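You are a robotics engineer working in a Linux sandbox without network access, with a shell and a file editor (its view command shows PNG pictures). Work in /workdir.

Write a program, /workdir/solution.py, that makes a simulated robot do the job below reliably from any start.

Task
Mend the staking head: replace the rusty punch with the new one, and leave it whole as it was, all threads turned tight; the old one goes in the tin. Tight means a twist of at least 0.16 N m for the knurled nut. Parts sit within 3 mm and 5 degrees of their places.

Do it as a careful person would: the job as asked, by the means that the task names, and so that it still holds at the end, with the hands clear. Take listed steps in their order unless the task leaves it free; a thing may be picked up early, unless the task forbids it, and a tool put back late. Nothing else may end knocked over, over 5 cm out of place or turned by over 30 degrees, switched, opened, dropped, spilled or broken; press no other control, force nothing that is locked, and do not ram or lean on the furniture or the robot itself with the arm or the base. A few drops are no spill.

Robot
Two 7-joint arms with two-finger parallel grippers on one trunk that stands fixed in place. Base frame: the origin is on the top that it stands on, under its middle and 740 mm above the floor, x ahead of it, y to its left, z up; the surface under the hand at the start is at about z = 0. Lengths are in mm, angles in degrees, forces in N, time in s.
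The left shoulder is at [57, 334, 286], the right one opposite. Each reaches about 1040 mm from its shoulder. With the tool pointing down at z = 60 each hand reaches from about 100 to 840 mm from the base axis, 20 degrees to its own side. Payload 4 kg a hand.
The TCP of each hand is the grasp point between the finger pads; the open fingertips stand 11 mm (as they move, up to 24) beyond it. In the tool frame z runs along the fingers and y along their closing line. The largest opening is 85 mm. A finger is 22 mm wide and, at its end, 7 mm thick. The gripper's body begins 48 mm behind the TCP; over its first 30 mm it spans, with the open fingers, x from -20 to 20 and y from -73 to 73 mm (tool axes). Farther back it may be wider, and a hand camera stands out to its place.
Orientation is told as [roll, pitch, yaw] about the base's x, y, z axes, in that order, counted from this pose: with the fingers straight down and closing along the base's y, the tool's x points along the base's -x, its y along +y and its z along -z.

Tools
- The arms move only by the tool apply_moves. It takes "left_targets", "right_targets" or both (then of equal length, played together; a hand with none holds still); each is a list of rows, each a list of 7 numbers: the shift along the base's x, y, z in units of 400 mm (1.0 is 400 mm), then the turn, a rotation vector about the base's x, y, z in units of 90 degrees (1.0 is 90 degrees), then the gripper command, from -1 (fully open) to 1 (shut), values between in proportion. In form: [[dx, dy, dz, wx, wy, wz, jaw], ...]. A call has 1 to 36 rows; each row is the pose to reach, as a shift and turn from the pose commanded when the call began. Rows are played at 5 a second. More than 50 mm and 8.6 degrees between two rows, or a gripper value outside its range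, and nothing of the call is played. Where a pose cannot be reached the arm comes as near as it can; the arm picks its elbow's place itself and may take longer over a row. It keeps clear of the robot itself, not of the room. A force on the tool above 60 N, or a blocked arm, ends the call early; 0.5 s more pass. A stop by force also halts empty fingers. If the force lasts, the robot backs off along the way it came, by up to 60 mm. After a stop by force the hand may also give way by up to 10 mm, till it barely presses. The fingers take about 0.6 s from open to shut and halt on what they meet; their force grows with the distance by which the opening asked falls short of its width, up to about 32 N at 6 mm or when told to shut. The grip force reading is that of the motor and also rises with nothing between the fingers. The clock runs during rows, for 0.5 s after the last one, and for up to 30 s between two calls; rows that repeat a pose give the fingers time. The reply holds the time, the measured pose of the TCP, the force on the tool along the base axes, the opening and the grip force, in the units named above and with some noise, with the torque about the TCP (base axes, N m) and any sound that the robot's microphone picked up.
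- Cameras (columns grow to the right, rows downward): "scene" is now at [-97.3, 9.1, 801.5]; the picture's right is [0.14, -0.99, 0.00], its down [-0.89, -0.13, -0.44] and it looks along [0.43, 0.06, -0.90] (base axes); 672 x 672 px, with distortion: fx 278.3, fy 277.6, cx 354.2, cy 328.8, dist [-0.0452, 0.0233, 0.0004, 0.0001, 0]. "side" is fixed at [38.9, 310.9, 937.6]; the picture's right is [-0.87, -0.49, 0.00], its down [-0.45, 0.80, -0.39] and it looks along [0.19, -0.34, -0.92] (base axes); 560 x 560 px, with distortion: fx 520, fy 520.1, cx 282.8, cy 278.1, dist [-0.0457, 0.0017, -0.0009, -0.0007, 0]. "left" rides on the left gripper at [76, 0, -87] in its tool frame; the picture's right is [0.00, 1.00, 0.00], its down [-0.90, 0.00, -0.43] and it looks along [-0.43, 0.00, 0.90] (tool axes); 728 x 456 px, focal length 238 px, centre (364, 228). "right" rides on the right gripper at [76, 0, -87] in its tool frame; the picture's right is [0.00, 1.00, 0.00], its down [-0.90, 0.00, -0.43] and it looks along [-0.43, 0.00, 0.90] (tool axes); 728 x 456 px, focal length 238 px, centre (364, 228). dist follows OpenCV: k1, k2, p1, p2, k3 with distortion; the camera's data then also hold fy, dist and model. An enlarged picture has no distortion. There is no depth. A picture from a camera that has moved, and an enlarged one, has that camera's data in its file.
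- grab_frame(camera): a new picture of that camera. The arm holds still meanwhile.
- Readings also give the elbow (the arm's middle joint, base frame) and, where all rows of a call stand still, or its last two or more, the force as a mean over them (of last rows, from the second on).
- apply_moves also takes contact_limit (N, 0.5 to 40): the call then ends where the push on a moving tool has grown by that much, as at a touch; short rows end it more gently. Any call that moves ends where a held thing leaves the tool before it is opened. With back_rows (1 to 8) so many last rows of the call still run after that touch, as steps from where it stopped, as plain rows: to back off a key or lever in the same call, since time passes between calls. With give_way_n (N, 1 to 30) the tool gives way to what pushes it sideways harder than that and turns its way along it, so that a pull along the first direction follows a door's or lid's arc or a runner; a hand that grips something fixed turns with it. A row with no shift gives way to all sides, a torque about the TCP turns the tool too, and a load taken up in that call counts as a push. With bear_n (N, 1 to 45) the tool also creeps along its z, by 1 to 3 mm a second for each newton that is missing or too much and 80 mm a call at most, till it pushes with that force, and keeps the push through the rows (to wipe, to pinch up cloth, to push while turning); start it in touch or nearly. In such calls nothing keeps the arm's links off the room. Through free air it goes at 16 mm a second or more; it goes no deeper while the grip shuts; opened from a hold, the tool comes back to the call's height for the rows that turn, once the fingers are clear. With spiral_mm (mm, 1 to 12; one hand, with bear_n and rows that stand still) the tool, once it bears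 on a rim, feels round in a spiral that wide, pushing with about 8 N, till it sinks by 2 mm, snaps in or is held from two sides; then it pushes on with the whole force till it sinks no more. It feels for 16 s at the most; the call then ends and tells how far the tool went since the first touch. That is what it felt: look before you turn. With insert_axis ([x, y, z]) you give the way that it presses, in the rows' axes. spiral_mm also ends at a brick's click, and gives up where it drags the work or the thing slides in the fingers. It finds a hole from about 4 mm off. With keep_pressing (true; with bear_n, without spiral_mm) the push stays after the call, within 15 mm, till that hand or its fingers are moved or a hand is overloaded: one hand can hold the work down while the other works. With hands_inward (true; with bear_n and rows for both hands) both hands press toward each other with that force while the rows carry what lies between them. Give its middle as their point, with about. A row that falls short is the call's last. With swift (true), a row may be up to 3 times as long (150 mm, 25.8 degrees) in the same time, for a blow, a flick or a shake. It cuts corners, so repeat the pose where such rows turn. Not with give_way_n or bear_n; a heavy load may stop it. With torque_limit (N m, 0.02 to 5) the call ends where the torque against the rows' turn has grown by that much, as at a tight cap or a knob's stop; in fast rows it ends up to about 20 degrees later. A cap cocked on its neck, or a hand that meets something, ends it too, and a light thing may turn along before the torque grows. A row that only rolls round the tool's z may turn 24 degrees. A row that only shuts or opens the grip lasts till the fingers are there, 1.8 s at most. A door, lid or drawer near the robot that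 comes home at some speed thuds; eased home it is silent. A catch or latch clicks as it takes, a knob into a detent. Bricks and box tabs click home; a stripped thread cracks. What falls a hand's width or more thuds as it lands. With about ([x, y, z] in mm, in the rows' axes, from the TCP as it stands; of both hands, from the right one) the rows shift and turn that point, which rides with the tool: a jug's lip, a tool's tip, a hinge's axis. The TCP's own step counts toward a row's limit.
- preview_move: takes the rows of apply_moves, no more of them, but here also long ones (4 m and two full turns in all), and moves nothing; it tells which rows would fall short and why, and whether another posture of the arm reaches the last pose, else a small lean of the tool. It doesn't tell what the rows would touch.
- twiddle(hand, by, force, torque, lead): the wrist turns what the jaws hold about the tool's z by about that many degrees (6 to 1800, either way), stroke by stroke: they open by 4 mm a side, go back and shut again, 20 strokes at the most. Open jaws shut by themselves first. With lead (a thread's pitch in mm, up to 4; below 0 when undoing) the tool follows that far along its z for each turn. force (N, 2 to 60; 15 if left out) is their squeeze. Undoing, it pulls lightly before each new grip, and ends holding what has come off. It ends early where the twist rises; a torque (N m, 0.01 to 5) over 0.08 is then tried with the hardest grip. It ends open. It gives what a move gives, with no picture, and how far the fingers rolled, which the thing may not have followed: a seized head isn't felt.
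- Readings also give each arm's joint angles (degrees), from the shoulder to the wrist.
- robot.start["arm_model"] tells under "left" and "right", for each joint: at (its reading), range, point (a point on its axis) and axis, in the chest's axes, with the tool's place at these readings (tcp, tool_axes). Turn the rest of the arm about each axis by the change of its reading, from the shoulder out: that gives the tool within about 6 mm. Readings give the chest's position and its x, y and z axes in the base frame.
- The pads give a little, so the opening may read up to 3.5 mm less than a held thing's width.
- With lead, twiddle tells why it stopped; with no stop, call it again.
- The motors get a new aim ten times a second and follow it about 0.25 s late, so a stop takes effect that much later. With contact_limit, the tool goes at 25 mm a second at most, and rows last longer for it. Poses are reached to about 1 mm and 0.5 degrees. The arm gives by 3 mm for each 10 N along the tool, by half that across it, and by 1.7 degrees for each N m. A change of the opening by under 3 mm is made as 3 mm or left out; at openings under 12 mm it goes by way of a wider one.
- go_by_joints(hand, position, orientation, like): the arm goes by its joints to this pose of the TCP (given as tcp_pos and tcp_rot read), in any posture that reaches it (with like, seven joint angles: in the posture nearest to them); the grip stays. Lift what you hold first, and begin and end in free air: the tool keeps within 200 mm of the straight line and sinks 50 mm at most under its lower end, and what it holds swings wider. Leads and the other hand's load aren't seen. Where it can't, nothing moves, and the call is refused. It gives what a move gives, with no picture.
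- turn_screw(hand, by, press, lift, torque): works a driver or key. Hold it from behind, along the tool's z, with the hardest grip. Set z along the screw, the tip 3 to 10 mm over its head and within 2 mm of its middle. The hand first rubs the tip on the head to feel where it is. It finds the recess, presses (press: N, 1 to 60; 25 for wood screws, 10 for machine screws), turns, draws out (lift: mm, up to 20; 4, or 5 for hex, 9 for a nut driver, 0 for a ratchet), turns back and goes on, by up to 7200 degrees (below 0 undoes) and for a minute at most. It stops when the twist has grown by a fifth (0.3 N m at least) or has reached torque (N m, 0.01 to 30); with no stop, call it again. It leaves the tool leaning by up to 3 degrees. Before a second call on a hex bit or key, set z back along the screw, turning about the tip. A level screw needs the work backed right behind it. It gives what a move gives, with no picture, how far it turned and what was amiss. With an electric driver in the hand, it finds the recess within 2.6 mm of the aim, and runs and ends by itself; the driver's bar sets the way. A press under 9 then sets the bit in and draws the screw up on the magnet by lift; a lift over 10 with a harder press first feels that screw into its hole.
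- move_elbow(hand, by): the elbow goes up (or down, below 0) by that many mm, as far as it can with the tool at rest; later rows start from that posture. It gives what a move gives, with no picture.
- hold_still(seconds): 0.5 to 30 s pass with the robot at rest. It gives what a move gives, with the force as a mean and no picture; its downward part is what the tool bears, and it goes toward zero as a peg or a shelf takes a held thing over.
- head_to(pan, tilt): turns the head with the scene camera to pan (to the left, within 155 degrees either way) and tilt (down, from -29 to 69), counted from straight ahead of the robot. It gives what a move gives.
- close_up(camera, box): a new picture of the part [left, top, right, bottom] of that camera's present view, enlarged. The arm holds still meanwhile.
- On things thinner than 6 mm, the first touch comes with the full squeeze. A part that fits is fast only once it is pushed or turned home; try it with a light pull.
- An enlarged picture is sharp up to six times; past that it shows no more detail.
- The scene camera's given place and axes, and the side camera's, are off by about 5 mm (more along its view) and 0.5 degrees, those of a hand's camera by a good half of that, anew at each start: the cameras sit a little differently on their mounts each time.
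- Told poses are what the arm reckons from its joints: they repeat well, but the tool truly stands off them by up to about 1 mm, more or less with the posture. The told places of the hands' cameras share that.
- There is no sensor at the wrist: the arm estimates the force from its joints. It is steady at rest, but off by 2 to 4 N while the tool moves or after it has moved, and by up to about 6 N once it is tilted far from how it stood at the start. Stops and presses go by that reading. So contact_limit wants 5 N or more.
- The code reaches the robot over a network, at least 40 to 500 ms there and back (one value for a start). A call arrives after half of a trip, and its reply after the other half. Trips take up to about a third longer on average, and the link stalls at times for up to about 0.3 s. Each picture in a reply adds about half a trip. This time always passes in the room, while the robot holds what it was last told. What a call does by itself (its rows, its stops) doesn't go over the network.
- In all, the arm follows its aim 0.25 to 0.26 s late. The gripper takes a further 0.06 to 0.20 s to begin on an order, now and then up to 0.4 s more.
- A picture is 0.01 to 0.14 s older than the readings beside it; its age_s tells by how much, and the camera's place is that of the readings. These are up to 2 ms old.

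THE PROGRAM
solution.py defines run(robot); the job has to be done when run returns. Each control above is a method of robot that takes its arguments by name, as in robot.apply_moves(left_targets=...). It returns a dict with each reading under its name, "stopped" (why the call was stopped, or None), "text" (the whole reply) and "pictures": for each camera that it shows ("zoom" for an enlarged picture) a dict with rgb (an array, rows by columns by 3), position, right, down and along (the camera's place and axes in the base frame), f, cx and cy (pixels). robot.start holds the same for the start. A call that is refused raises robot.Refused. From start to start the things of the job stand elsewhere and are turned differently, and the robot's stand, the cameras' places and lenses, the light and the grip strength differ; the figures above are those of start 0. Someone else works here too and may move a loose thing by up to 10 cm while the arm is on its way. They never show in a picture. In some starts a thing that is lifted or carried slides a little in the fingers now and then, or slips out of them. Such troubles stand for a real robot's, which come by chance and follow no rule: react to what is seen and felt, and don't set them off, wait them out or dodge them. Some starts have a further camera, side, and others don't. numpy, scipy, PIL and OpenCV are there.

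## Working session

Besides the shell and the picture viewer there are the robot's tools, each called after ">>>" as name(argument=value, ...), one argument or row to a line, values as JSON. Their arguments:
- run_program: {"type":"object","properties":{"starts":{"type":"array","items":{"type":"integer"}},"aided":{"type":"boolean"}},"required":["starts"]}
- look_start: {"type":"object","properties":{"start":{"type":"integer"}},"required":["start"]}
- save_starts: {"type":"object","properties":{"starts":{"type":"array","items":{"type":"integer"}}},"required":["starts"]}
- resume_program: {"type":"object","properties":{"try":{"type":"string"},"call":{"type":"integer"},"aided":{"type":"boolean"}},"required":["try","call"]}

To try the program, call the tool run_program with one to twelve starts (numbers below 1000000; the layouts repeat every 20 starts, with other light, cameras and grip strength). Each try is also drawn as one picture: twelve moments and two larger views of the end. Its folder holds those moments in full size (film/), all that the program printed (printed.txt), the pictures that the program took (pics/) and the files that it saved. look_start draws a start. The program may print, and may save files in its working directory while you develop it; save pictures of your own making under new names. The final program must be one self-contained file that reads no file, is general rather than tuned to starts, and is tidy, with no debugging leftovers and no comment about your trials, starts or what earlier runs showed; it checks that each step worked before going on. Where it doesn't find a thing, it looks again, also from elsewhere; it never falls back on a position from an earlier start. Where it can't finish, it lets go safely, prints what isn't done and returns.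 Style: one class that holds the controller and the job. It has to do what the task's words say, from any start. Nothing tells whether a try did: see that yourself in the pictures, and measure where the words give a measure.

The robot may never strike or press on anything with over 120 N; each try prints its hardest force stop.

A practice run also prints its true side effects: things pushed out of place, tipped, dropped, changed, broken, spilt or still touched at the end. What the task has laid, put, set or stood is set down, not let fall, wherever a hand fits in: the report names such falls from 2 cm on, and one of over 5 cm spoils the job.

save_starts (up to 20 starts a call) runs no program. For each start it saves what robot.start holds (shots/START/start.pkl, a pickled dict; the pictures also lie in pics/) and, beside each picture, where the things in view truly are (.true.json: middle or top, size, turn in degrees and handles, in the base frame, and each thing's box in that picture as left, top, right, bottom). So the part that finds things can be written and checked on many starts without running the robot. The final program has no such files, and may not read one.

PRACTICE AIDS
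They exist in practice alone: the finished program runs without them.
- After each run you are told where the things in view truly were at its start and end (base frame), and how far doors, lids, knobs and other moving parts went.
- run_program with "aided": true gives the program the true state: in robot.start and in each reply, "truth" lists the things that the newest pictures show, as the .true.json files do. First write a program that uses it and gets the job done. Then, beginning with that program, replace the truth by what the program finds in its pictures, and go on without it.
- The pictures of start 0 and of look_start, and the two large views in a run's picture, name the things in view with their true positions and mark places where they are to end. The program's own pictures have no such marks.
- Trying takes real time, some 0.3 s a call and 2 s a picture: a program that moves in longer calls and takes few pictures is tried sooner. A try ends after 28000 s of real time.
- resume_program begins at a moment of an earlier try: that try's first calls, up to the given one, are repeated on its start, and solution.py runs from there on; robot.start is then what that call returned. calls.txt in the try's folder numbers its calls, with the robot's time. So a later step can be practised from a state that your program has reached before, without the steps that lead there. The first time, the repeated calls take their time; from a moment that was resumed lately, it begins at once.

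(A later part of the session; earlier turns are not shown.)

```bash
cd /workdir && sed -n 420,860p dev/core.py
```

```text
    def yaw_across(self, pose, yaw):
        """The yaw nearest to a given one at which the fingers close square to a part."""
        axis = pose[1][:, 2]
        if abs(axis[2]) > 0.7:
            return yaw
        return yaw + self.wrap(2 * (np.degrees(np.arctan2(axis[1], axis[0])) - yaw)) / 2

    def held_pose(self, stance):
        axes = self.frame(stance)
        return stance[:3] + axes @ self.held.pose[0], axes @ self.held.pose[1]

    def bottom(self, part, pose):
        spec, rise = PARTS[part], pose[1][2, 2]
        return pose[0][2] + min(rise, 0) * spec.length - spec.radius * np.sqrt(max(1 - rise ** 2, 0))

    def settled(self, part, pose, ground):
        """The pose in which a part comes to rest when it is let go just above the ground."""
        spec, axis = PARTS[part], pose[1][:, 2]
        standing = abs(axis[2]) > 0.7
        axes = self.axes_along(axis * ([0, 0, 1] if standing else [1, 1, 0]))
        middle = np.r_[self.middle(part, pose)[:2], ground + (spec.length / 2 if standing else spec.radius)]
        return middle - axes[:, 2] * spec.length / 2, axes

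    def lowest(self, stance):
        """The height of the lowest point of the hand and of what it holds."""
        low = stance[2] - self.pad_reach(self.frame(stance), 2 * PARTS[self.held.part].radius if self.held else 20, -UP)
        return min(low, self.bottom(self.held.part, self.held_pose(stance))) if self.held else low

    def stances_over(self, spot, ground, pitch, yaws=range(0, 360, 20)):
        """Stances in which the held part rests on the ground with its middle over a spot."""
        stances = []
        for yaw in yaws:
            stance = np.array([0, 0, 0, yaw, pitch], float)
            middle = self.middle(self.held.part, self.held_pose(stance))
            stances.append(stance + [*(spot - middle[:2]), ground - self.lowest(stance), 0, 0])
        return stances

    # ------------------------------------------------------------------ room to work

    @staticmethod
    def prism(at, top, half=(0, 0), radius=0, yaw=0, hollow=False):
        c, s = np.cos(np.radians(yaw)), np.sin(np.radians(yaw))
        return Record(at=np.array(at[:2], float), top=top, half=np.array(half, float), radius=radius,
                      axes=np.array([[c, -s], [s, c]]), hollow=hollow)

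    @staticmethod
    def distance(prism, xy):
        """Signed distance from the footprint of a prism."""
        q = np.abs((xy - prism.at) @ prism.axes) - prism.half
        return np.linalg.norm(q.clip(0), axis=-1) + q.max(-1).clip(None, 0) - prism.radius

    @staticmethod
    def on_map(layer, xy):
        index = np.clip(np.round((xy - MAP[0, 0]) / CELL).astype(int), 0, np.array(layer.shape) - 1)
        return layer[index[..., 0], index[..., 1]]

    def prism_of(self, part, pose):
        spec, axis, middle = PARTS[part], pose[1][:, 2], self.middle(part, pose)
        if abs(axis[2]) > 0.7:
            return self.prism(middle, middle[2] + spec.length / 2, radius=spec.radius)
        return self.prism(middle, middle[2] + spec.radius, (spec.length / 2, spec.radius),
                          yaw=np.degrees(np.arctan2(axis[1], axis[0])))

    def stack_top(self):
        return max([HOLDER_TOP] + [PARTS[part].seat + PARTS[part].length for part in self.stack])

    def platforms(self):
        """Flat tops that a part can lie on, besides the bench."""
        floor = Record(**{**vars(self.tin), 'top': TIN_FLOOR, 'hollow': False})
        return [self.prism(self.head, PLATE_TOP, (60, 60), yaw=self.head_yaw), self.block, floor,
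                self.prism(self.head, BODY_TOP, (26, 26), yaw=self.head_yaw)]

    def obstacles(self, but=None, on_head=False):
        prisms = self.platforms() + [self.tin, self.prism((0, 0), 900, radius=55), self.prism((35, 0), 120, (40, 28))]
        prisms += [self.prism(shoulder, 420, radius=55) for shoulder in self.shoulders.values()]
        if not on_head:
            prisms += [self.prism(self.head, 75, radius=19), self.prism(self.head, self.stack_top(), radius=max(
                [10] + [PARTS[part].radius for part in self.stack]))]
        return prisms + [self.prism_of(part, pose) for part, pose in self.places.items()
                         if pose is not None and part != but and part not in self.stack]

    def hand_points(self, opening):
        """Points on the fingers, the links, the camera and the wrist, in the tool frame."""
        z, y = self.tip(opening), opening / 2
        boxes = (((-10, y, z - 36), (10, y + 7, z - 1)), ((-7, y + 13, z - 36), (7, y + 13, z - 7)),
                 ((-15, y, z - 36), (15, y + 24, z - 36)), ((-20, 5, z - 50), (20, 58 + 0.2 * opening, z - 50)),
                 ((-20, 5, -80), (20, 58 + 0.2 * opening, -80)), ((60, 6, -120), (100, 18, -76)),
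                 ((40, 6, -115), (80, 46, -115)))
        points = [np.stack(np.meshgrid(*[np.linspace(a, b, int(np.ceil((b - a) / 10)) + 1) for a, b in zip(*box)]),
                           -1).reshape(-1, 3) for box in boxes]
        points += [[(43 * np.cos(a), 43 * np.sin(a), -back) for a in np.radians(range(0, 181, 20))
                    for back in range(75, 350, 25)]]
        points = np.vstack(points)
        return np.vstack([points, points * [1, -1, 1]])

    def gap(self, points, prisms):
        """The least distance of points from the prisms and from the leaflet."""
        gaps = [np.maximum(self.on_map(self.leaflet, points[:, :2]), points[:, 2] - 275).min()]
        for prism in prisms:
            flat = self.distance(prism, points[:, :2])
            gaps.append(np.maximum(np.abs(flat + 2) - 2 if prism.hollow else flat, points[:, 2] - prism.top).min())
        return min(gaps)

    def clearance(self, stance, part, opening, on_head=False):
        floor = self.lowest(stance)
        prisms = [prism for prism in self.obstacles(part, on_head or part in self.stack) if prism.top > floor + 0.3]
        return self.gap(stance[:3] + self.hand_points(opening) @ self.frame(stance).T, prisms)

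    def strain(self, hand, stance):
        """How far the wrist is outside the comfortable range from its shoulder."""
        span = np.linalg.norm(stance[:3] - WRIST * self.frame(stance)[:, 2] - self.shoulders[hand])
        return max(300 - span, span - 600, 0) + 200 * (span < 250 or span > 715)

    def easy_yaw(self, hand, at):
        """The yaw that leaves the last joint in the middle of its range."""
        away = np.array(at[:2]) - self.shoulders[hand][:2]
        return np.degrees(np.arctan2(away[1], away[0])) + 180

    def rate(self, hand, stance, part=None, opening=30, on_head=False):
        """The cost of a stance: lower is roomier, straighter and easier to reach."""
        gap = self.clearance(stance, part, opening, on_head)
        if gap < 1:
            return np.inf
        twist = abs(self.wrap(stance[3] - self.easy_yaw(hand, stance)))
        return (2 * max(30 - gap, 0) + 10 * max(6 - gap, 0) + max(0.7 * stance[4], -1.6 * stance[4])
                + 0.1 * twist + max(twist - 130, 0) + 0.6 * self.strain(hand, stance))

    def spots(self):
        """Free places on the bench, near the head and in reach, each with its cost."""
        xy = MAP[::5, ::5].reshape(-1, 2)
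        room = np.min([self.on_map(self.free, xy)] + [self.distance(prism, xy) for prism in self.obstacles()], 0)
        span = np.linalg.norm(xy - self.shoulders[self.hand][:2], axis=1)
        cost = (2 * (65 - room).clip(0) + 0.1 * np.linalg.norm(xy - self.head[:2], axis=1)
                + 0.5 * np.maximum(300 - span, span - 600).clip(0) + 0.5 * (120 - xy[:, 0]).clip(0))
        cost[room < 28] = np.inf
        spots = []
        while len(spots) < 6 and np.isfinite(cost.min()):
            spots.append((cost.min(), xy[cost.argmin()]))
            cost[np.linalg.norm(xy - spots[-1][1], axis=1) < 40] = np.inf
        return spots

    # ------------------------------------------------------------------ motion

    def call(self, name, **arguments):
        try:
            reply = getattr(self.robot, name)(**arguments)
        except self.robot.Refused as refusal:
            raise RuntimeError(f'{name} was refused: {refusal}') from refusal
        if 'left_tcp_pos' in reply:
            self.readings = reply
        if self.held and ('left the tool' in (reply['stopped'] or '') or self.width() < 1.5):
            part, self.held = self.held.part, None
            self.call('hold_still', seconds=2)
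            raise RuntimeError(f'the {part} left the fingers')
        return reply

    def width(self):
        return self.readings[f'{self.hand}_grip_width']

    def stance(self):
        _, pitch, yaw = self.readings[f'{self.hand}_tcp_rot']
        return np.array([*self.readings[f'{self.hand}_tcp_pos'], yaw, pitch], float)

    def tool(self):
        turn = Rotation.from_euler('xyz', self.readings[f'{self.hand}_tcp_rot'], degrees=True)
        return self.stance()[:3], turn.as_matrix() @ TOOL_DOWN

    def between(self, goals, step, turn):
        """Stances from the present one through the goals, each yaw reached by the shorter way."""
        path = [self.stance()]
        for goal in goals:
            change = goal - path[-1]
            change[3] = self.wrap(change[3])
            count = int(max(np.linalg.norm(change[:3]) / step, np.linalg.norm(change[3:]) / turn)) + 1
            path += list(path[-1] + np.outer(np.arange(1, count + 1) / count, change))
        return path[1:]

    def rows(self, path):
        origin, axes = self.tool()
        jaw = 1 - 2 * self.openings[self.hand] / WIDE_OPEN
        return {f'{self.hand}_targets': [
            np.r_[(stance[:3] - origin) / 400,
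                  Rotation.from_matrix(self.frame(stance) @ axes.T).as_rotvec(degrees=True) / 90, jaw].tolist()
            for stance in path]}

    def move(self, goals, step=40, **options):
        """Go through the goals; tell whether a touch ended the move."""
        self.parked.discard(self.hand)
        path = self.between(goals, step, 7.5)
        while path:
            count = 36 if np.ptp([stance[3] for stance in path[:36]]) < 160 else 22
            rows, path = path[:count], path[count:]
            stopped = self.call('apply_moves', **self.rows(rows), **options)['stopped']
            if stopped and options:
                return True
            if stopped or np.linalg.norm(self.stance()[:3] - rows[-1][:3]) > 12:
                raise RuntimeError(f'the {self.hand} arm stopped short ({stopped or "out of reach"})')
        return False

    def lower(self, goal, force, slack=1.5):
        """Go straight down till a touch; tell whether it got to within the slack of the goal."""
        for _ in range(3):
            start = self.stance()[2]
            self.move([np.r_[goal[:2], start, goal[3:]], goal], step=2 if self.held else 4, contact_limit=force)
            if self.stance()[2] < goal[2] + slack:
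                return True
            if self.stance()[2] > start - 1.5 or force > 10:
                break
        return False

    def fingers(self, opening):
        self.openings[self.hand] = opening
        self.stay()

    def stay(self, **options):
        row = [0] * 6 + [1 - 2 * self.openings[self.hand] / WIDE_OPEN]
        self.call('apply_moves', **{f'{self.hand}_targets': [row] * 2}, **options)

    def clear_height(self, stance):
        return stance[2] + CLEAR_HEIGHT - self.lowest(stance)

    def rise(self):
        if not self.held and self.openings[self.hand] == 0:
            self.fingers(min(max(self.width() + 18, 32), WIDE_OPEN))
        now = self.stance()
        if now[2] < self.clear_height(now):
            self.move([np.r_[now[:2], self.clear_height(now), now[3:]]], step=20)

    def turn_toward(self, goal):
        """The turn to the yaw of a stance that leaves the last joint nearest to the middle of its range."""
        now = self.stance()
        side = 1 if self.hand == 'right' else -1
        drift = self.wrap(self.easy_yaw(self.hand, goal) - self.easy_yaw(self.hand, now))
        roll = self.readings[f'{self.hand}_joint angles'][6] - side * drift
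        turn = self.wrap(goal[3] - now[3])
        return min((turn - 360, turn, turn + 360), key=lambda option: abs(roll + side * option))

    def route(self, goal, onward=()):
        """A way to a stance above everything on the bench that the arm can follow, or None."""
        now = self.stance()
        height = max(self.clear_height(now), self.clear_height(goal))
        first = np.r_[now[:2], max(now[2], height), now[3:]]
        last = np.r_[goal[:2], max(goal[2], height), now[3] + self.turn_toward(goal), goal[4]]
        for bend in (0, 120):
            goals = [first + (last - first) * share + [bend * (0 < share < 1), 0, 0, 0, 0]
                     for share in (0, 1 / 3, 2 / 3, 1)] + [goal]
            text = self.call('preview_move', **self.rows(self.between(goals + list(onward), 300, 60)))['text']
            if 'every row is in reach' in text:
                return goals
            if 'no clear posture' in text:
                break
        return None

    def go_best(self, options, lift, back=0, opening=None, required=True):
        """Go over the cheapest stance that the arm reaches; return where the hand hovers."""
        for cost, stance in sorted(options, key=lambda option: option[0])[:30]:
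            if not np.isfinite(cost):
                break
            hover = self.raised(stance, lift)
            hover[:2] += back * np.array([np.cos(np.radians(stance[3])), np.sin(np.radians(stance[3]))])
            goals = self.route(hover, [self.raised(stance, lift), stance])
            if goals:
                self.move(goals[:-1])
                if opening is not None:
                    self.openings[self.hand] = opening
                self.move(goals[-1:], step=25)
                return hover
        if required:
            raise RuntimeError('no clear way leads there')
        return None

    def go_with_best_hand(self, options, lift, opening):
        price = {hand: min(cost for cost, _ in options[hand]) + 25 * (hand != self.hand) for hand in options}
        for hand in sorted(price, key=price.get):
            if np.isfinite(price[hand]):
                self.use(hand)
                hover = self.go_best(options[hand], lift, opening=opening, required=False)
                if hover is not None:
                    return hover
        raise RuntimeError('neither hand gets there')

    def use(self, hand):
        if hand != self.hand:
            self.park()
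            self.hand = hand
        if hand not in self.mounts:
            self.calibrate()

    def park(self):
        if self.hand in self.parked:
            return
        self.rise()
        at = np.array([380, np.sign(self.shoulders[self.hand][1]) * 470, 380])
        goals = self.route(np.r_[at, self.easy_yaw(self.hand, at), 0])
        if goals:
            self.move(goals)
        else:
            now = self.stance()
            self.move([self.raised(now, max(340 - now[2], 0))])
            self.call('go_by_joints', hand=self.hand, position=at.tolist(),
                      orientation=[0, 0, float(self.wrap(self.easy_yaw(self.hand, at)))])
        self.parked.add(self.hand)

    def park_both(self):
        working = self.hand
        for hand in sorted(self.shoulders, key=lambda name: -abs(self.readings[f'{name}_tcp_pos'][1])):
            self.hand = hand
            self.park()
        self.hand = working

    # ------------------------------------------------------------------ pictures

    def picture(self, camera, box=None):
        """A picture with its camera; a hand camera's place is corrected by its calibration."""
        if box is None:
            data = self.call('grab_frame', camera=camera)['pictures'][camera]
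        else:
            data = self.call('close_up', camera=camera, box=[float(edge) for edge in box])['pictures']['zoom']
        view = Record(rgb=np.ascontiguousarray(data['rgb']), f=data['f'], centre=np.array([data['cx'], data['cy']]) - 0.5,
                      eye=np.array(data['position'], float), tool=None, near=None, width=self.width(),
                      axes=np.array([data['right'], data['down'], data['along']], float))
        if camera in self.mounts:
            axes = Rotation.from_matrix(view.axes.T @ CAMERA_AXES).as_matrix()
            view.tool = (view.eye - axes @ CAMERA_AT, axes)
            view.eye, view.axes = view.tool[0] + axes @ self.mounts[camera][0], self.mounts[camera][1] @ axes.T
        return view

    def close_view(self, point, size):
        """An enlarged picture from the hand that shows so many mm round a point."""
        origin, axes = self.tool()
        at, looks = self.mounts[self.hand]
        local = looks @ ((point - origin) @ axes - at)
        lens = self.lenses[self.hand]
        frame = np.array(lens['rgb'].shape[1::-1], float)
        half = np.clip(size * lens['f'] * np.linalg.norm(local) / local[2] ** 2, 42, frame[1] / 2) * frame / frame[1]
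        middle = np.clip(local[:2] / local[2] * lens['f'] + [lens['cx'], lens['cy']], half, frame - half)
        return self.picture(self.hand, [*(middle - half), *(middle + half)])

    def scene_view(self):
        self.park_both()
        lens = self.lenses['scene']
        half = 0.55 * lens['f']
        view = self.picture('scene', [lens['cx'] - half, lens['cy'] - half, lens['cx'] + half, lens['cy'] + half])
        view.eye[:2] += self.scene_error
        return view

    @staticmethod
    def project(view, points):
        local = (points - view.eye) @ view.axes.T
        return local[..., :2] / local[..., 2:].clip(1) * view.f + view.centre

    def flatten(self, view, image, height):
        """An image of a view laid on the map, as if all in it were at one height."""
        pixels = self.project(view, np.dstack([MAP, np.full(MAP.shape[:2], height)])).astype(np.float32)
        return cv2.remap(image, pixels[..., 0], pixels[..., 1], cv2.INTER_LINEAR)

    @staticmethod
    def coloured(view, colour):
        hsv = cv2.cvtColor(cv2.blur(view.rgb, (3, 3)), cv2.COLOR_RGB2HSV).astype(np.float32)
        low, high = COLOURS['bench']
        bench = (hsv[..., 0] > low[0]) & (hsv[..., 0] < high[0]) & (hsv[..., 1] > low[1])
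        hsv[..., 2] /= np.median(hsv[..., 2][bench]) if bench.mean() > 0.03 else 100
        return np.float32(cv2.inRange(hsv, *COLOURS[colour]) > 0)

    @staticmethod
    def mean_over(layer, pattern):
        return cv2.filter2D(np.float32(layer), -1, np.float32(pattern) / pattern.sum(), borderType=cv2.BORDER_CONSTANT)

    def ring_mean(self, layer, inner, outer):
        span = np.arange(-int(outer / CELL), int(outer / CELL) + 1) * CELL
        radius = np.hypot(*np.meshgrid(span, span))
        return self.mean_over(layer, (radius >= inner) & (radius <= outer))

    # ------------------------------------------------------------------ the layout of the bench

    def find_layout(self):
        """Look from the head, and from other angles as long as something is missing."""
        self.park_both()
        self.head = self.tin = self.block = None
        for pan, tilt in ((0, 69), (35, 66), (-35, 66), (0, 52)):
            self.call('head_to', pan=pan, tilt=tilt)
            view = self.scene_view()
            self.find_head(view)
            if self.head is not None:
                self.tin = self.tin or self.find_tin(view)
                self.block = self.block or self.find_block(view)
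                if self.tin and self.block:
                    break
        else:
            raise RuntimeError('not all of them are in view')
        self.map_bench(view)
        seen_at = self.head[:2].copy()
        if not self.look_from_above(self.head + UP * 120, on_head=True) or self.see_on_head(CAP, 28) is None:
            raise RuntimeError('the hand camera does not see the cap')
        self.scene_error += self.head[:2] - seen_at
        view.eye[:2] += self.head[:2] - seen_at
        self.map_bench(view)
        self.first_view = view
        self.places[NEW] = (np.r_[self.block.at, BLOCK_FLOOR], LEVEL)

    def survey(self):
        """Take a new look at the bench, on which things may have been moved."""
        view = self.scene_view()
        self.find_head(view)
        self.map_bench(view)
        return view

    def find_head(self, view):
        """Place the head by its dark square plate with bench round it, unless it is known better."""
        bench = self.flatten(view, self.coloured(view, 'bench'), PLATE_TOP)
        plate = self.flatten(view, self.coloured(view, 'slate'), PLATE_TOP) * (1 - bench)
        plate[np.linalg.norm(MAP, axis=2) < 70] = 0
        span = np.arange(-110, 111, CELL)
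        offsets = np.stack(np.meshgrid(span, span, indexing='ij'), -1)
        found = []
        for yaw in range(0, 90, 5):
            edge = self.distance(self.prism((0, 0), 0, (60, 60), yaw=yaw), offsets)
            score = self.mean_over(plate, np.abs(edge + 8) < 8) * self.mean_over(bench, np.abs(edge - 8) < 8)
            found.append((score.max(), MAP[np.unravel_index(score.argmax(), score.shape)], yaw))
        score, at, yaw = max(found, key=lambda entry: entry[0])
        if score > 0.4:
            self.head_yaw = yaw
            if self.head is None or np.linalg.norm(at - self.head[:2]) > 7:
                self.head = np.r_[at, 0.0]

    def rectangles(self, view, colour, top, closing):
        """The footprints of upright things of one colour: (middle, sides with the longer first, yaw)."""
        mask = self.coloured(view, colour)
        layer = np.uint8(self.flatten(view, mask, 0) * self.flatten(view, mask, top) > 0.5)
        layer = cv2.morphologyEx(layer, cv2.MORPH_OPEN, np.ones((2, 2), np.uint8))
        count, labels = cv2.connectedComponents(cv2.dilate(layer, np.ones((closing, closing), np.uint8)))
        for label in range(1, count):
            points = MAP[(labels == label) & (layer > 0)]
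            if len(points) > 300:
                middle, sides, yaw = cv2.minAreaRect(np.float32(points))
                yield np.array(middle), np.sort(sides)[::-1], yaw + 90 * (sides[0] < sides[1])

    def find_tin(self, view):
        for middle, sides, yaw in self.rectangles(view, 'orange', TIN_TOP, 15):
            if np.abs(sides - [130, 100]).max() < 22:
                return self.prism(middle, TIN_TOP, (55, 40), 10, yaw, hollow=True)
```

```bash
cd /workdir && sed -n 860,1320p dev/core.py; cat dev/harness.py dev/f_cap.py dev/mk.sh dev/lg.sh dev/ed.py
```

```text
                return self.prism(middle, TIN_TOP, (55, 40), 10, yaw, hollow=True)
        return None

    def find_block(self, view):
        """A white block of the right size with bench round it."""
        bench = self.ring_mean(self.flatten(view, self.coloured(view, 'bench'), 0), 54, 64)
        found = [(np.abs(sides - [70, 60]).max() + 30 * (1 - self.on_map(bench, middle)), middle, yaw)
                 for middle, sides, yaw in self.rectangles(view, 'white', BLOCK_TOP, 3)]
        misfit, middle, yaw = min(found, key=lambda entry: entry[0], default=(np.inf, None, None))
        return self.prism(middle, BLOCK_TOP, (35, 30), yaw=yaw) if misfit < 30 else None

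    def find_tin_from_hand(self):
        for lift in (0, 110, 100):
            if lift:
                self.move([self.raised(self.stance(), lift)])
            tin = self.find_tin(self.picture(self.hand))
            if tin:
                self.tin = tin
                return
        raise RuntimeError('the tin is not seen from the hand')

    def map_bench(self, view):
        """Note the tin, the block, the bare bench and the leaflet: a big white sheet that shows the cap."""
        self.tin, self.block = self.find_tin(view) or self.tin, self.find_block(view) or self.block
        bench = np.uint8(self.ring_mean(self.flatten(view, self.coloured(view, 'bench'), 0), 0, 4) > 0.5)
        self.free = cv2.distanceTransform(bench, cv2.DIST_L2, 3) * CELL
        yellow = self.flatten(view, self.coloured(view, 'yellow'), 0)
        white = np.uint8(self.flatten(view, self.coloured(view, 'white'), 0) > 0.5)
        white[np.linalg.norm(MAP - self.head[:2], axis=2) < 90] = 0
        outside = np.ones_like(white)
        for contour in cv2.findContours(cv2.morphologyEx(white, cv2.MORPH_CLOSE, np.ones((3, 3), np.uint8)),
                                        cv2.RETR_EXTERNAL, cv2.CHAIN_APPROX_SIMPLE)[0]:
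            sheet = cv2.fillPoly(np.zeros_like(white), [contour], 1) > 0
            if sheet.sum() * CELL ** 2 > 15000 and yellow[sheet].sum() * CELL ** 2 > 400:
                outside[sheet] = 0
        self.leaflet = cv2.distanceTransform(outside, cv2.DIST_L2, 3).clip(0, 500) * CELL

    # ------------------------------------------------------------------ finding a part again

    def search(self, part):
        """Look on the head, then over the whole bench, then from the hand behind and round the head."""
        view = self.survey()
        if self.belongs_on_top(part):
            self.look_from_above(self.head + UP * 120, on_head=True)
            pose = self.see_on_head(part, 16)
            if pose is not None:
                self.stack.append(part)
                return pose
        for point in ([np.r_[self.block.at, BLOCK_TOP]] if part == NEW else []) + self.sightings(part, view, 4):
            if self.look_from_above(point):
                pose = self.identify(part, point)
                if pose is not None:
                    return pose
        for radius in (60, 200):
            for angle in np.radians([0, 90, -90, 180]):
                if self.look_from_above(self.head + [radius * np.cos(angle), radius * np.sin(angle), PLATE_TOP]):
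                    for point in self.sightings(part, self.picture(self.hand), 4):
                        pose = self.identify(part, point)
                        if pose is not None:
                            return pose
        raise RuntimeError(f'the {part} is not found')

    def belongs_on_top(self, part):
        return len(self.stack) == {OLD: 0, NEW: 0, COLLAR: 1, NUT: 2, CAP: 3}[part]

    def look_from_above(self, point, on_head=False):
        """Bring a hand camera to where it sees a point; tell whether that worked."""
        options = {hand: [] for hand in self.shoulders}
        for yaw in range(0, 360, 30):
            for pitch in (0, 25):
                stance = np.array([*point[:2], 0, yaw, pitch], float)
                stance[2] = self.clear_height(stance) + 15
                sight = np.linspace(stance[:3] + self.frame(stance) @ CAMERA_AT, point, 30)
                prisms = [prism for prism in self.obstacles(on_head=on_head) if prism.top > point[2] + 5]
                hidden = 3 * max(20 - self.gap(sight, prisms), 0)
                for hand, entries in options.items():
                    entries.append((self.rate(hand, stance, opening=70) + hidden, stance))
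        try:
            self.go_with_best_hand(options, 0, 70)
        except RuntimeError:
            return False
        return True

    def sightings(self, part, view, count):
        """The likeliest places of a part in a view: spots of its size that stand out and were not there at first."""
        spec = PARTS[part]
        height = spec.radius
        flat = self.flatten(view, view.rgb, height)
        usual = cv2.medianBlur(flat, 2 * int(spec.radius * 1.3 + 6) + 1)
        odd = self.unlike(flat, usual) * (0.3 + self.flatten(view, self.coloured(view, spec.colour), height))
        known = np.zeros(view.rgb.shape[:2], np.uint8)
        if view.tool is None:
            odd *= self.unlike(flat, self.flatten(view, self.first_view.rgb, height))
        else:
            known[int(0.64 * len(known)):] = 1
        solids = [self.prism_of(other, pose) for other, pose in self.places.items()
                  if pose is not None and other not in self.stack]
        spans = [(prism.at, 0, prism.top, prism.radius + prism.half.max()) for prism in solids]
        for at, low, high, radius in spans + [(self.head[:2], 75, 150, 23)]:
            ring = at + (radius + 3) * np.array([(np.cos(a), np.sin(a)) for a in np.radians(range(0, 360, 30))])
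            outline = self.project(view, np.array([(*xy, z) for xy in ring for z in (low, high)]))
            cv2.fillConvexPoly(known, cv2.convexHull(np.int32(outline.clip(-5000, 5000))), 1)
        odd *= self.flatten(view, 1 - np.float32(known), height) * (self.leaflet > 0)
        size = 0.7 * spec.radius / CELL
        score = cv2.GaussianBlur(odd, (0, 0), size) - cv2.GaussianBlur(odd, (0, 0), 4 * size)
        points = []
        while len(points) < count and score.max() > 0.02:
            at = MAP[np.unravel_index(score.argmax(), score.shape)]
            score[np.linalg.norm(MAP - at, axis=2) < 15 + spec.radius] = 0
            ray = (np.r_[at, height] - view.eye) / (height - view.eye[2])
            tops = [prism.top for prism in self.platforms()
                    if self.distance(prism, (view.eye + ray * (prism.top + height - view.eye[2]))[:2]) < 0]
            ground = max(tops, default=0)
            points.append(np.r_[(view.eye + ray * (ground + height - view.eye[2]))[:2], ground])
        return points

    @staticmethod
    def unlike(image, other):
        """From 0 to 1, how much two images differ beyond their exposure."""
        ratio = np.log((np.float32(image) + 20) / (np.float32(other) + 20))
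        ratio -= np.median(ratio[image.max(2) > 0], 0)
        return np.clip((np.abs(ratio).max(2) - 0.1) / 0.25, 0, 1)

    def identify(self, part, point):
        """The pose of a part near a point, whether it stands, stands on its head or lies; or None."""
        spec = PARTS[part]
        reach = 14 + spec.length / 4
        view = self.close_view(point + UP * spec.radius, reach + spec.length * 0.6)
        around = point[:2] + np.array([(0, 0), (12, 0), (-12, 0), (0, 12), (0, -12)])
        grounds = {max([0] + [prism.top for prism in self.platforms() if self.distance(prism, xy) < 0]) for xy in around}
        fits = []
        for ground in grounds:
            base = np.r_[point[:2], ground]
            kinds = [[(base, LEVEL)], [(base + UP * spec.radius - axis * spec.length / 2, self.axes_along(axis))
                                      for axis in ([np.cos(a), np.sin(a), 0] @ LEVEL for a in np.radians(range(0, 360, 10)))]]
            if part == NEW and ground == BLOCK_TOP:
                kinds.append([(np.r_[point[:2], BLOCK_FLOOR], LEVEL)])
            fits += [self.fit_loose(view, part, poses, reach) for poses in kinds]
        pose, quality = max(fits, key=lambda fit: fit[1])
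        return pose if quality > FIT_OK else None

    # ------------------------------------------------------------------ measuring parts

    def see_loose(self, part, pose, reach):
        """The exact pose of a part that should be within reach of a given one, or None."""
        view = self.close_view(self.middle(part, pose), reach + PARTS[part].length * 0.45 + PARTS[part].radius)
        pose, quality = self.fit_loose(view, part, [pose], reach)
        return pose if quality > FIT_OK else None

    def fit_loose(self, view, part, poses, reach):
        """Fit a part that rests on a flat top, also end for end; return its pose and the quality."""
        spec, axis = PARTS[part], poses[0][1][:, 2]
        standing = abs(axis[2]) > 0.7
        sunk = part == NEW and standing and self.distance(self.block, poses[0][0][:2]) < 5
        model = Record(solids=[(spec.shape, 0)], others=[], floor=BLOCK_TOP if sunk else -np.inf)
        freedom = self.freedom(np.diag([3, 3, 1]), np.diag([0.01, 0.01, 0] if standing else [0.04, 0.04, 0.15]))
        pose, quality = self.fit(view, model, poses, LEVEL[:2], reach, freedom)
        flipped = (pose[0] + pose[1][:, 2] * spec.length, pose[1] * [1, -1, -1])
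        if part == COLLAR and pose[1][2, 2] < -0.7:
            pose = flipped
        elif part in (CAP, NUT):
            pose, quality = max((pose, quality), self.fit(view, model, [flipped], LEVEL[:2], 1.5, freedom),
                                key=lambda fit: fit[1] + 0.04 * (fit[0] is pose))
        return pose, quality * self.colour_fits(view, part, pose)

    def colour_fits(self, view, part, pose):
        """Whether a fitted part has its colour: this tells brass from screw heads and rust from steel."""
        spec = PARTS[part]
        if part == NUT:
            return True
        mask = np.zeros(view.rgb.shape[:2], np.uint8)
        ring = [(spec.radius * np.cos(a), spec.radius * np.sin(a), z)
                for a in np.radians(range(0, 360, 30)) for z in (0, min(spec.length, 5 * spec.radius))]
        outline = self.project(view, pose[0] + np.array(ring) @ pose[1].T)
        cv2.fillConvexPoly(mask, cv2.convexHull(np.int32(outline.clip(-5000, 5000))), 1)
        share = (self.coloured(view, 'orange' if part == NEW else spec.colour) * mask).sum() / max(mask.sum(), 1)
        return share < 0.6 if part == NEW else share > 0.15

    def view_of_head(self, reach=8):
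        top = self.stack_top()
        return self.close_view(self.head + UP * (top + BODY_TOP) / 2, reach + 22 + 0.3 * (top - BODY_TOP))

    def find_axis(self, view, reach, covered_by=None):
        """Place the head by the holder and the parts that sit on it; tell whether that worked."""
        solids = [('holder', 0)] + [(PARTS[part].shape, PARTS[part].seat) for part in self.stack if part != covered_by]
        others = [(PARTS[covered_by].shape, (self.head + UP * PARTS[covered_by].seat, LEVEL))] if covered_by else []
        if self.held:
            others.append((PARTS[self.held.part].shape, self.held_pose(self.stance())))
        model = Record(solids=solids, others=others, floor=-np.inf)
        pose, quality = self.fit(view, model, [(self.head * [1, 1, 0], LEVEL)], LEVEL[:2], reach,
                                 self.freedom(np.diag([3, 3, 1]), np.zeros((0, 3))))
        if quality > FIT_OK - 0.1:
            self.head = pose[0]
        return quality > FIT_OK - 0.1

    def see_on_head(self, part, reach=6):
        """The pose of a part on top of the head, or None if it is not there."""
        spec = PARTS[part]
        view = self.view_of_head(reach) if part in self.stack else self.close_view(self.head + UP * 112, 62)
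        centred = part != CAP and self.find_axis(view, min(reach, 8), covered_by=part)
        below = [('holder', (self.head, LEVEL))]
        below += [(PARTS[other].shape, (self.head + UP * PARTS[other].seat, LEVEL)) for other in self.stack if other != part]
        model = Record(solids=[(spec.shape, 0)], others=below, floor=-np.inf)
        poses = [(self.head + UP * (spec.seat + rise), LEVEL) for rise in np.arange(0, 13, 1.5 if centred else 4)]
        play = 0.4 if centred else 3
        pose, quality = self.fit(view, model, poses, LEVEL[:2], 0.5 if centred else reach,
                                 self.freedom(np.diag([play, play, 3]), 0.005 * LEVEL[:2]))
        if quality < FIT_OK or not self.colour_fits(view, part, pose):
            return None
        if not centred:
            self.head[:2] = pose[0][:2]
        return pose

    def check_hold(self):
        """See how the part sits in the fingers; tell whether it has slid."""
        part, spec = self.held.part, PARTS[self.held.part]
        view = self.close_view(self.middle(part, self.held_pose(self.stance())), 12 + spec.length * 0.4 + spec.radius)
        origin, axes = view.tool
        x, y, z = axes.T
        model = Record(solids=[(spec.shape, 0)], others=[], floor=-np.inf)
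        expected = (origin + axes @ self.held.pose[0], axes @ self.held.pose[1])
        kept, kept_quality = self.fit(view, model, [expected], [x, z], 0.3, self.freedom([0.3 * x, 0.2 * y, 0.3 * z], [0.004 * y]))
        pivot = origin + z * (self.tip(view.width) - 6)
        turned = [(pivot + turn @ (expected[0] - pivot), turn @ expected[1])
                  for turn in Rotation.from_rotvec(np.outer(np.arange(-30, 31, 5), y), degrees=True).as_matrix()]
        slid, slid_quality = self.fit(view, model, turned, [x, z], 12, self.freedom([2 * x, 0.2 * y, 2 * z], [0.05 * y]))
        has_slid = slid_quality > max(kept_quality + 0.1, FIT_OK - 0.1)
        pose = slid if has_slid else kept
        self.held.pose = ((pose[0] - origin) @ axes, self.axes_along(pose[1][:, 2] @ axes * [1, 0, 1]))
        return has_slid

    # ------------------------------------------------------------------ calibrating a hand camera

    def calibrate(self):
        """Find the camera's true place on the hand from how it sees the finger pads against the bench."""
        at = np.r_[max(self.head[0], 220), self.head[1] / 2, 235]
        options = []
        for yaw in range(0, 360, 30):
            behind = at[:2] + np.outer([130, 180, 230], [np.cos(np.radians(yaw)), np.sin(np.radians(yaw))])
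            stance = np.r_[at, yaw, 0]
            options.append((self.rate(self.hand, stance) - self.on_map(self.free, behind).clip(0, 70).mean(), stance))
        for _ in range(3):
            yaw = self.go_best(options, 0)[3]
            views = []
            for opening, box in ((85, (189, 230, 539, 449)), (40, (252, 225, 476, 365)), (14, (252, 225, 476, 365))):
                self.fingers(opening)
                views.append(self.picture(self.hand, box))
            mount, quality = self.fit_mount(views)
            if quality > FIT_OK:
                self.mounts[self.hand] = mount
                return
            options = [option for option in options if abs(self.wrap(option[1][3] - yaw)) > 45]
< truncated lines 253-315 >
...it: fit[1])

    @staticmethod
    def freedom(shifts, turns):
        """Motions of one standard deviation as rows of (shift in mm, turn in radians)."""
        return np.vstack([np.c_[shifts, np.zeros((len(shifts), 3))], np.c_[np.zeros((len(turns), 3)), turns]])

    @staticmethod
    def grid(directions, reach, count):
        steps = np.linspace(-reach, reach, count) if count > 1 else [0]
        return np.stack(np.meshgrid(*[steps] * len(directions)), -1).reshape(-1, len(directions)) @ np.array(directions)

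    @staticmethod
    def find_edges(view):
        """Add gradients to a view, and for each direction the distance to the nearest edge that runs so."""
        if view.near is not None:
            return
        image = cv2.GaussianBlur(np.sqrt(np.float32(view.rgb) + 6), (0, 0), 1.2)
        view.gx, view.gy = gx, gy = cv2.Sobel(image, cv2.CV_32F, 1, 0) / 8, cv2.Sobel(image, cv2.CV_32F, 0, 1) / 8
        view.noise = max(float(np.median(np.hypot(gx, gy).max(2))), 0.012)
        scaled = [np.int16(np.clip(gradient * 100 / view.noise, -2e4, 2e4)) for gradient in (gx, gy)]
        edge = cv2.Canny(*scaled, 250, 450, L2gradient=True) > 0
        heading = np.arctan2(2 * (gx * gy).sum(2), (gx ** 2 - gy ** 2).sum(2)) / (2 * np.pi) * EDGE_BINS
        view.near = np.stack([cv2.distanceTransform(
            np.uint8(~edge | (np.abs((heading - index + EDGE_BINS / 2) % EDGE_BINS - EDGE_BINS / 2) > 1.1)),
            cv2.DIST_L2, 3) for index in range(EDGE_BINS)])

    def normals(self, view, points, tangents):
        along = self.project(view, points + 0.01 * tangents) - self.project(view, points)
        return along[:, ::-1] * [-1, 1] / (np.linalg.norm(along, axis=1, keepdims=True) + 1e-12)

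    def agreement(self, view, points, tangents, shifts=np.zeros((1, 3)), tolerance=1.5):
        """For each shift, the share of the model's edge points that lie on an edge of the picture."""
        normals = self.normals(view, points, tangents)
        bins = np.round(np.arctan2(normals[:, 1], normals[:, 0]) / np.pi * EDGE_BINS).astype(int) % EDGE_BINS
        pixels = np.round(self.project(view, points + shifts[:, None])).astype(int)
        inner = pixels.clip(0, np.array(view.rgb.shape[1::-1]) - 1)
        near = view.near[bins, inner[..., 1], inner[..., 0]]
        return ((pixels == inner).all(2) * np.exp(-0.5 * (near / tolerance) ** 2)).sum(1) / max(len(points), 30)

    def refine(self, views, edges, pose, freedom):
        """Move a pose within its freedom till the model's edges lie on the picture's (Gauss-Newton)."""
        moved = np.zeros(len(freedom))
        for reach in (6, 4, 3, 2, 2, 2):
            matrix, pull = np.eye(len(freedom)), -moved
            for view in views:
                points, tangents = edges(view, pose)
                if len(points) < 5:
                    continue
                normals = self.normals(view, points, tangents)
                offsets, weights = self.edge_offsets(view, points, normals, reach)
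                local = (points - view.eye) @ view.axes.T
                slopes = np.c_[normals, -(normals * local[:, :2]).sum(1) / local[:, 2]] * view.f / local[:, 2:] @ view.axes
                jacobian = np.c_[slopes, np.cross(points - pose[0], slopes)] @ freedom.T
                weighted = jacobian.T * weights / (1 + (2 * offsets / reach) ** 2) / 4
                matrix, pull = matrix + weighted @ jacobian, pull + weighted @ offsets
            step = np.linalg.solve(matrix, pull)
            moved = moved + step
            motion = step @ freedom
            pose = (pose[0] + motion[:3], Rotation.from_rotvec(motion[3:]).as_matrix() @ pose[1])
        return pose

    def edge_offsets(self, view, points, normals, reach):
        """For each point, the pixels along its normal to the best edge, and the weight of that edge."""
        steps = np.arange(-reach - 1, reach + 1.01, 0.5)
        at = np.float32(self.project(view, points)[:, None] + steps[:, None] * normals[:, None])
        gx, gy = (cv2.remap(gradient, at[..., 0], at[..., 1], cv2.INTER_CUBIC) for gradient in (view.gx, view.gy))
        across = np.linalg.norm(gx * normals[:, None, :1] + gy * normals[:, None, 1:], axis=2)
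        along = np.linalg.norm(gy * normals[:, None, :1] - gx * normals[:, None, 1:], axis=2)[:, 1:-1]
        before, peak, after = across[:, :-2], across[:, 1:-1], across[:, 2:]
        merit = ((peak >= before) & (peak > after) & (peak > 2 * along)) * peak ** 2 / (peak ** 2 + (6 * view.noise) ** 2)
        merit = merit * np.exp(-0.5 * (steps[1:-1] / reach) ** 2)
        best = np.arange(len(points)), merit.argmax(1)
        curve = np.minimum(before[best] - 2 * peak[best] + after[best], -1e-9)
        return steps[1:-1][best[1]] + 0.25 * (before[best] - after[best]) / curve * (merit[best] > 0), merit[best]

    def model_edges(self, view, model, pose):
        """Points and tangents of the rings and silhouettes of a model that a view shows."""
        solids = [(shape, (pose[0] + height * pose[1][:, 2], pose[1])) for shape, height in model.solids]
        points, tangents = [], []
        for shape, (origin, axes) in solids:
            local, along = self.outline(SHAPES[shape], (view.eye - origin) @ axes)
            points.append(origin + local @ axes.T)
            tangents.append(along @ axes.T)
        points, tangents = np.vstack(points), np.vstack(tangents)
        shown = ~self.hidden(view, points, solids + model.others) & (points[:, 2] > model.floor)
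        return points[shown], tangents[shown]

    @staticmethod
    def outline(shape, eye):
        """Points and tangents of a shape's sharp rings and of its silhouette from an eye."""
        points, tangents = [], []
        for height, radius, sharp in np.vstack([shape.outer, shape.bore]):
            if sharp:
                angles = np.linspace(0, 2 * np.pi, int(np.clip(9 * radius, 12, 72)), endpoint=False)
                points.append(np.c_[radius * np.cos(angles), radius * np.sin(angles), np.full(len(angles), height)])
                tangents.append(np.c_[-np.sin(angles), np.cos(angles), np.zeros(len(angles))])
        for (z0, r0, _), (z1, r1, _) in zip(shape.outer, shape.outer[1:]):
            cosine = (r0 + (r1 - r0) * (eye[2] - z0) / (z1 - z0)) / np.hypot(*eye[:2]) if z1 - z0 >= 2 else 1
            if abs(cosine) < 1:
                count = int(np.clip((z1 - z0) / 0.7, 2, 30))
                for angle in np.arctan2(eye[1], eye[0]) + np.array([-1, 1]) * np.arccos(cosine):
                    low, high = (np.array([r * np.cos(angle), r * np.sin(angle), z]) for z, r in ((z0, r0), (z1, r1)))
                    points.append(low + np.outer((np.arange(count) + 0.5) / count, high - low))
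                    tangents.append(np.tile(high - low, (count, 1)))
        return np.vstack(points), np.vstack(tangents)

    def hidden(self, view, points, solids):
        """Which points are out of the picture, behind a solid or behind the fingers."""
        pixels = self.project(view, points)
        hidden = ((pixels < 3) | (pixels > np.array(view.rgb.shape[1::-1]) - 4)).any(1)
        toward = (view.eye - points) / np.linalg.norm(view.eye - points, axis=1, keepdims=True)
        samples = points[:, None] + (0.3 * 1.13 ** np.arange(50))[:, None] * toward[:, None]
        for name, (origin, axes) in solids:
            local, shape, skin = (samples - origin) @ axes, SHAPES[name], 0.12
            height, radius = local[..., 2], np.hypot(local[..., 0], local[..., 1])
            outer = np.minimum(*(np.interp(height + shift, *shape.outer.T[:2], left=0, right=0) for shift in (-skin, skin)))
            bore = np.interp(height, *shape.bore.T[:2], left=-1, right=-1)
            hidden |= ((radius < outer - skin) & (radius > bore + skin)).any(1)
        eye, local = (view.eye - view.tool[0]) @ view.tool[1], (points - view.tool[0]) @ view.tool[1]
        z, y = self.tip(view.width), view.width / 2
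        for box in (((-11, y + 0.3, z - 38), (11, y + 7, z)), ((-7, y + 6, z - 38), (7, y + 13, z - 7)),
                    ((-19, y + 1, -70), (19, 70, z - 44)), ((-32, -40, -120), (32, 40, -62))):
            for side in ([1, 1, 1], [1, -1, 1]):
                crossings = (np.array(box)[:, None] - local * side) / ((eye - local) * side + 1e-9)
                hidden |= crossings.min(0).max(1).clip(0) < crossings.max(0).min(1)
        return hidden


def run(robot):
    Mender(robot).run()


# ---- development harness
import time, pickle, traceback, os
class Dev(Mender):
    def __init__(self, robot):
        if RESUME:
            self.__dict__.update(pickle.load(open('/workdir/runs/' + RESUME, 'rb'))); self.robot = robot; self.readings = robot.start
        else:
            super().__init__(robot)
        self.n = 0; self.logf = open('dev.log', 'w'); self.truth = {}; self.views = []; self.k = 0
    def dump(self):
        d = {k: v for k, v in vars(self).items() if k not in ('robot', 'logf', 'views', 'readings')}
        d['lenses'] = {k: dict(v, rgb=np.zeros(v['rgb'].shape[:2], bool)) for k, v in d['lenses'].items()}
        pickle.dump(d, open('state_%d.pkl' % self.n, 'wb'))
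    def log(self, *a):
        print(self.n, 't%.0f' % self.readings['clock'], self.hand[0], *a, file=self.logf, flush=True)
    def call(self, name, **kw):
        self.n += 1
        try:
            r = super().call(name, **kw)
        except RuntimeError as e:
            self.log(name, 'RAISED', e); raise
        for t in r.get('truth', []):
            if 'centre' in t: self.truth[t['name']] = t
        opts = {k: v for k, v in kw.items() if 'targets' not in k and k not in ('box', 'hand')}
        extra = [l for l in r['text'].split('\n') if l.startswith('heard') or 'reach' in l or 'short' in l or 'rolled' in l]
        if name == 'preview_move':
            if 'every row' not in r['text']: self.log('preview', r['text'][22:200])
        elif name not in ('close_up', 'grab_frame'):
            self.log(name, np.round(self.stance(), 1).tolist(), 'w', self.width(), 'F', self.readings[self.hand + '_contact_force'], 'J7', self.readings[self.hand + '_joint angles'][6], opts or '', (r['stopped'] or '')[:70], extra or '')
        return r
    def tr(self, part):
        t = self.truth.get(part); return (t['centre'], t['yaw'], t['tilt']) if t else ''
    def picture(self, camera, box=None):
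        v = super().picture(camera, box); self.k += 1; v.k = self.k
        d = dict(vars(v)); d['rgb'] = cv2.imencode('.jpg', v.rgb, [1, 97])[1]; d['truth'] = dict(self.truth); self.views.append(d)
        return v
    def fit(self, view, model, poses, directions, reach, freedom):
        t = time.process_time(); pose, q = super().fit(view, model, poses, directions, reach, freedom)
        self.log('  fit v%d' % view.k, [s for s, _ in model.solids], 'n', len(poses), 'reach', reach, 'at', np.round(pose[0], 1).tolist(), 'axis', np.round(pose[1][:, 2], 2).tolist(), 'moved', np.round(pose[0] - poses[len(poses) // 2 if len(poses) == 13 else 0][0], 1).tolist(), 'q %.2f' % q, '%.1fs' % (time.process_time() - t))
        self.views[view.k - 1].setdefault('fits', []).append(dict(model=vars(model), pose=pose, q=q, poses=poses, directions=directions, reach=reach, freedom=freedom, uv=self.project(view, self.model_edges(view, model, pose)[0])))
        return pose, q
    def fit_mount(self, views):
        m, q = super().fit_mount(views); self.log('mount', np.round(m[0] - CAMERA_AT, 1), 'q %.2f' % q); return m, q
    def check_hold(self):
        s = super().check_hold(); self.log('hold', self.held.part, np.round(self.held.pose[0], 1), 'pitch %.1f' % self.resting_pitch(self.held.pose)[0], 'SLID' if s else '', self.tr(self.held.part))
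        if s: print('slid', self.held.part, self.n)
        return s
    def attempt(self, title, step, arguments):
        self.log('=====', title)
        if not RESUME and title[:3] in ('tak', 'put', 'fit'): self.dump()
        return super().attempt(title, step, arguments)
    def find_layout(self):
        super().find_layout(); self.log('layout', np.round(self.head), round(self.head_yaw), np.round(self.tin.at), np.round(self.block.at))
    def sightings(self, part, view, count):
        p = super().sightings(part, view, count); self.log('sightings v%d' % view.k, part, np.round(p).tolist(), self.tr(part)); return p
    def search(self, part):
        print('search', part, self.n); self.log('SEARCH', part); p = super().search(part); self.log('found', np.round(self.middle(part, p), 1), np.round(p[1][:, 2], 2), self.tr(part)); return p
    def drop(self):
        """Fault injection: the part falls out of the fingers."""
        for jaw in (1 - 2 * (self.width() + 9) / 85, 1):
            self.robot.apply_moves(**{self.hand + '_targets': [[0] * 6 + [jaw]] * 2})
        self.n += 2; self.stay()
DEV = Dev
RESUME = None
def run(robot):
    d = DEV(robot)
    try:
        d.run()
    except Exception:
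        print(traceback.format_exc()[-900:])
    finally:
        pickle.dump(d.views, open('views.pkl', 'wb'))
class F(Dev):
    def run(self):
        self.attempt('layout', self.find_layout, ())
        rng = np.random.default_rng(1)
        for k, (pitch, h) in enumerate([(40, 60), (-30, 150), (20, 150)]):
            self.todo = (pitch, h)
            self.attempt('drop', self.drop_and_stand, (CAP,))
            print(k, 'stood', np.round(self.places[CAP][0]), self.places[CAP][1][:, 2].round(2), self.tr(CAP))
        self.attempt('on', self.put_on, (CAP,))
    def drop_and_stand(self, part):
        if self.todo:
            pitch, h = self.todo; self.todo = None
            self.pick(part)
            options = [(c + self.rate(self.hand, s, part, 70), s) for c, spot in self.spots() for s in self.stances_over(spot, 0, pitch)]
            self.go_best(options, h); self.drop()
        for _ in range(4):
            self.take_off(part)
            if self.places[part] and self.places[part][1][2, 2] > 0.9: return
DEV = F
cd /workdir/dev; cat core.py harness.py "$@" > ../solution.py; python3 -m pyflakes core.py 2>/dev/null; python3 -c "import ast;ast.parse(open('../solution.py').read())"
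# lg.sh run from to
awk -v a=$2 -v b=$3 '$1>=a && $1<=b' /workdir/runs/$1/dev.log | cut -c1-230 | sed 's/apply_moves/mv/; s/stopped in row/row/; s/(left hand): the force on the tool.*/TOUCH/; s/(right hand): the force on the tool.*/TOUCH/; s/contact_limit/cl/; s/, /,/g; s/ J7 [-0-9.]*//; s/-0.0,/0,/g; s/0.0,/0,/g'
def rep(pairs, f='/workdir/dev/core.py'):
    s=open(f).read()
    for a,b in pairs:
        assert s.count(a)==1,(s.count(a),a[:80])
        s=s.replace(a,b)
    open(f,'w').write(s)
def method(name, new, f='/workdir/dev/core.py'):
    import re
    s=open(f).read()
    m=re.search(r'(    @staticmethod\n)?    def '+name+r'\(.*?\n(?=\n    (def |@static|# ---)|\n\ndef run)',s,re.S)
    assert m,name
    s=s[:m.start()]+(new.strip('\n')+'\n' if new.strip() else '')+s[m.end()+(0 if new.strip() else 1):]
    open(f,'w').write(s)
```

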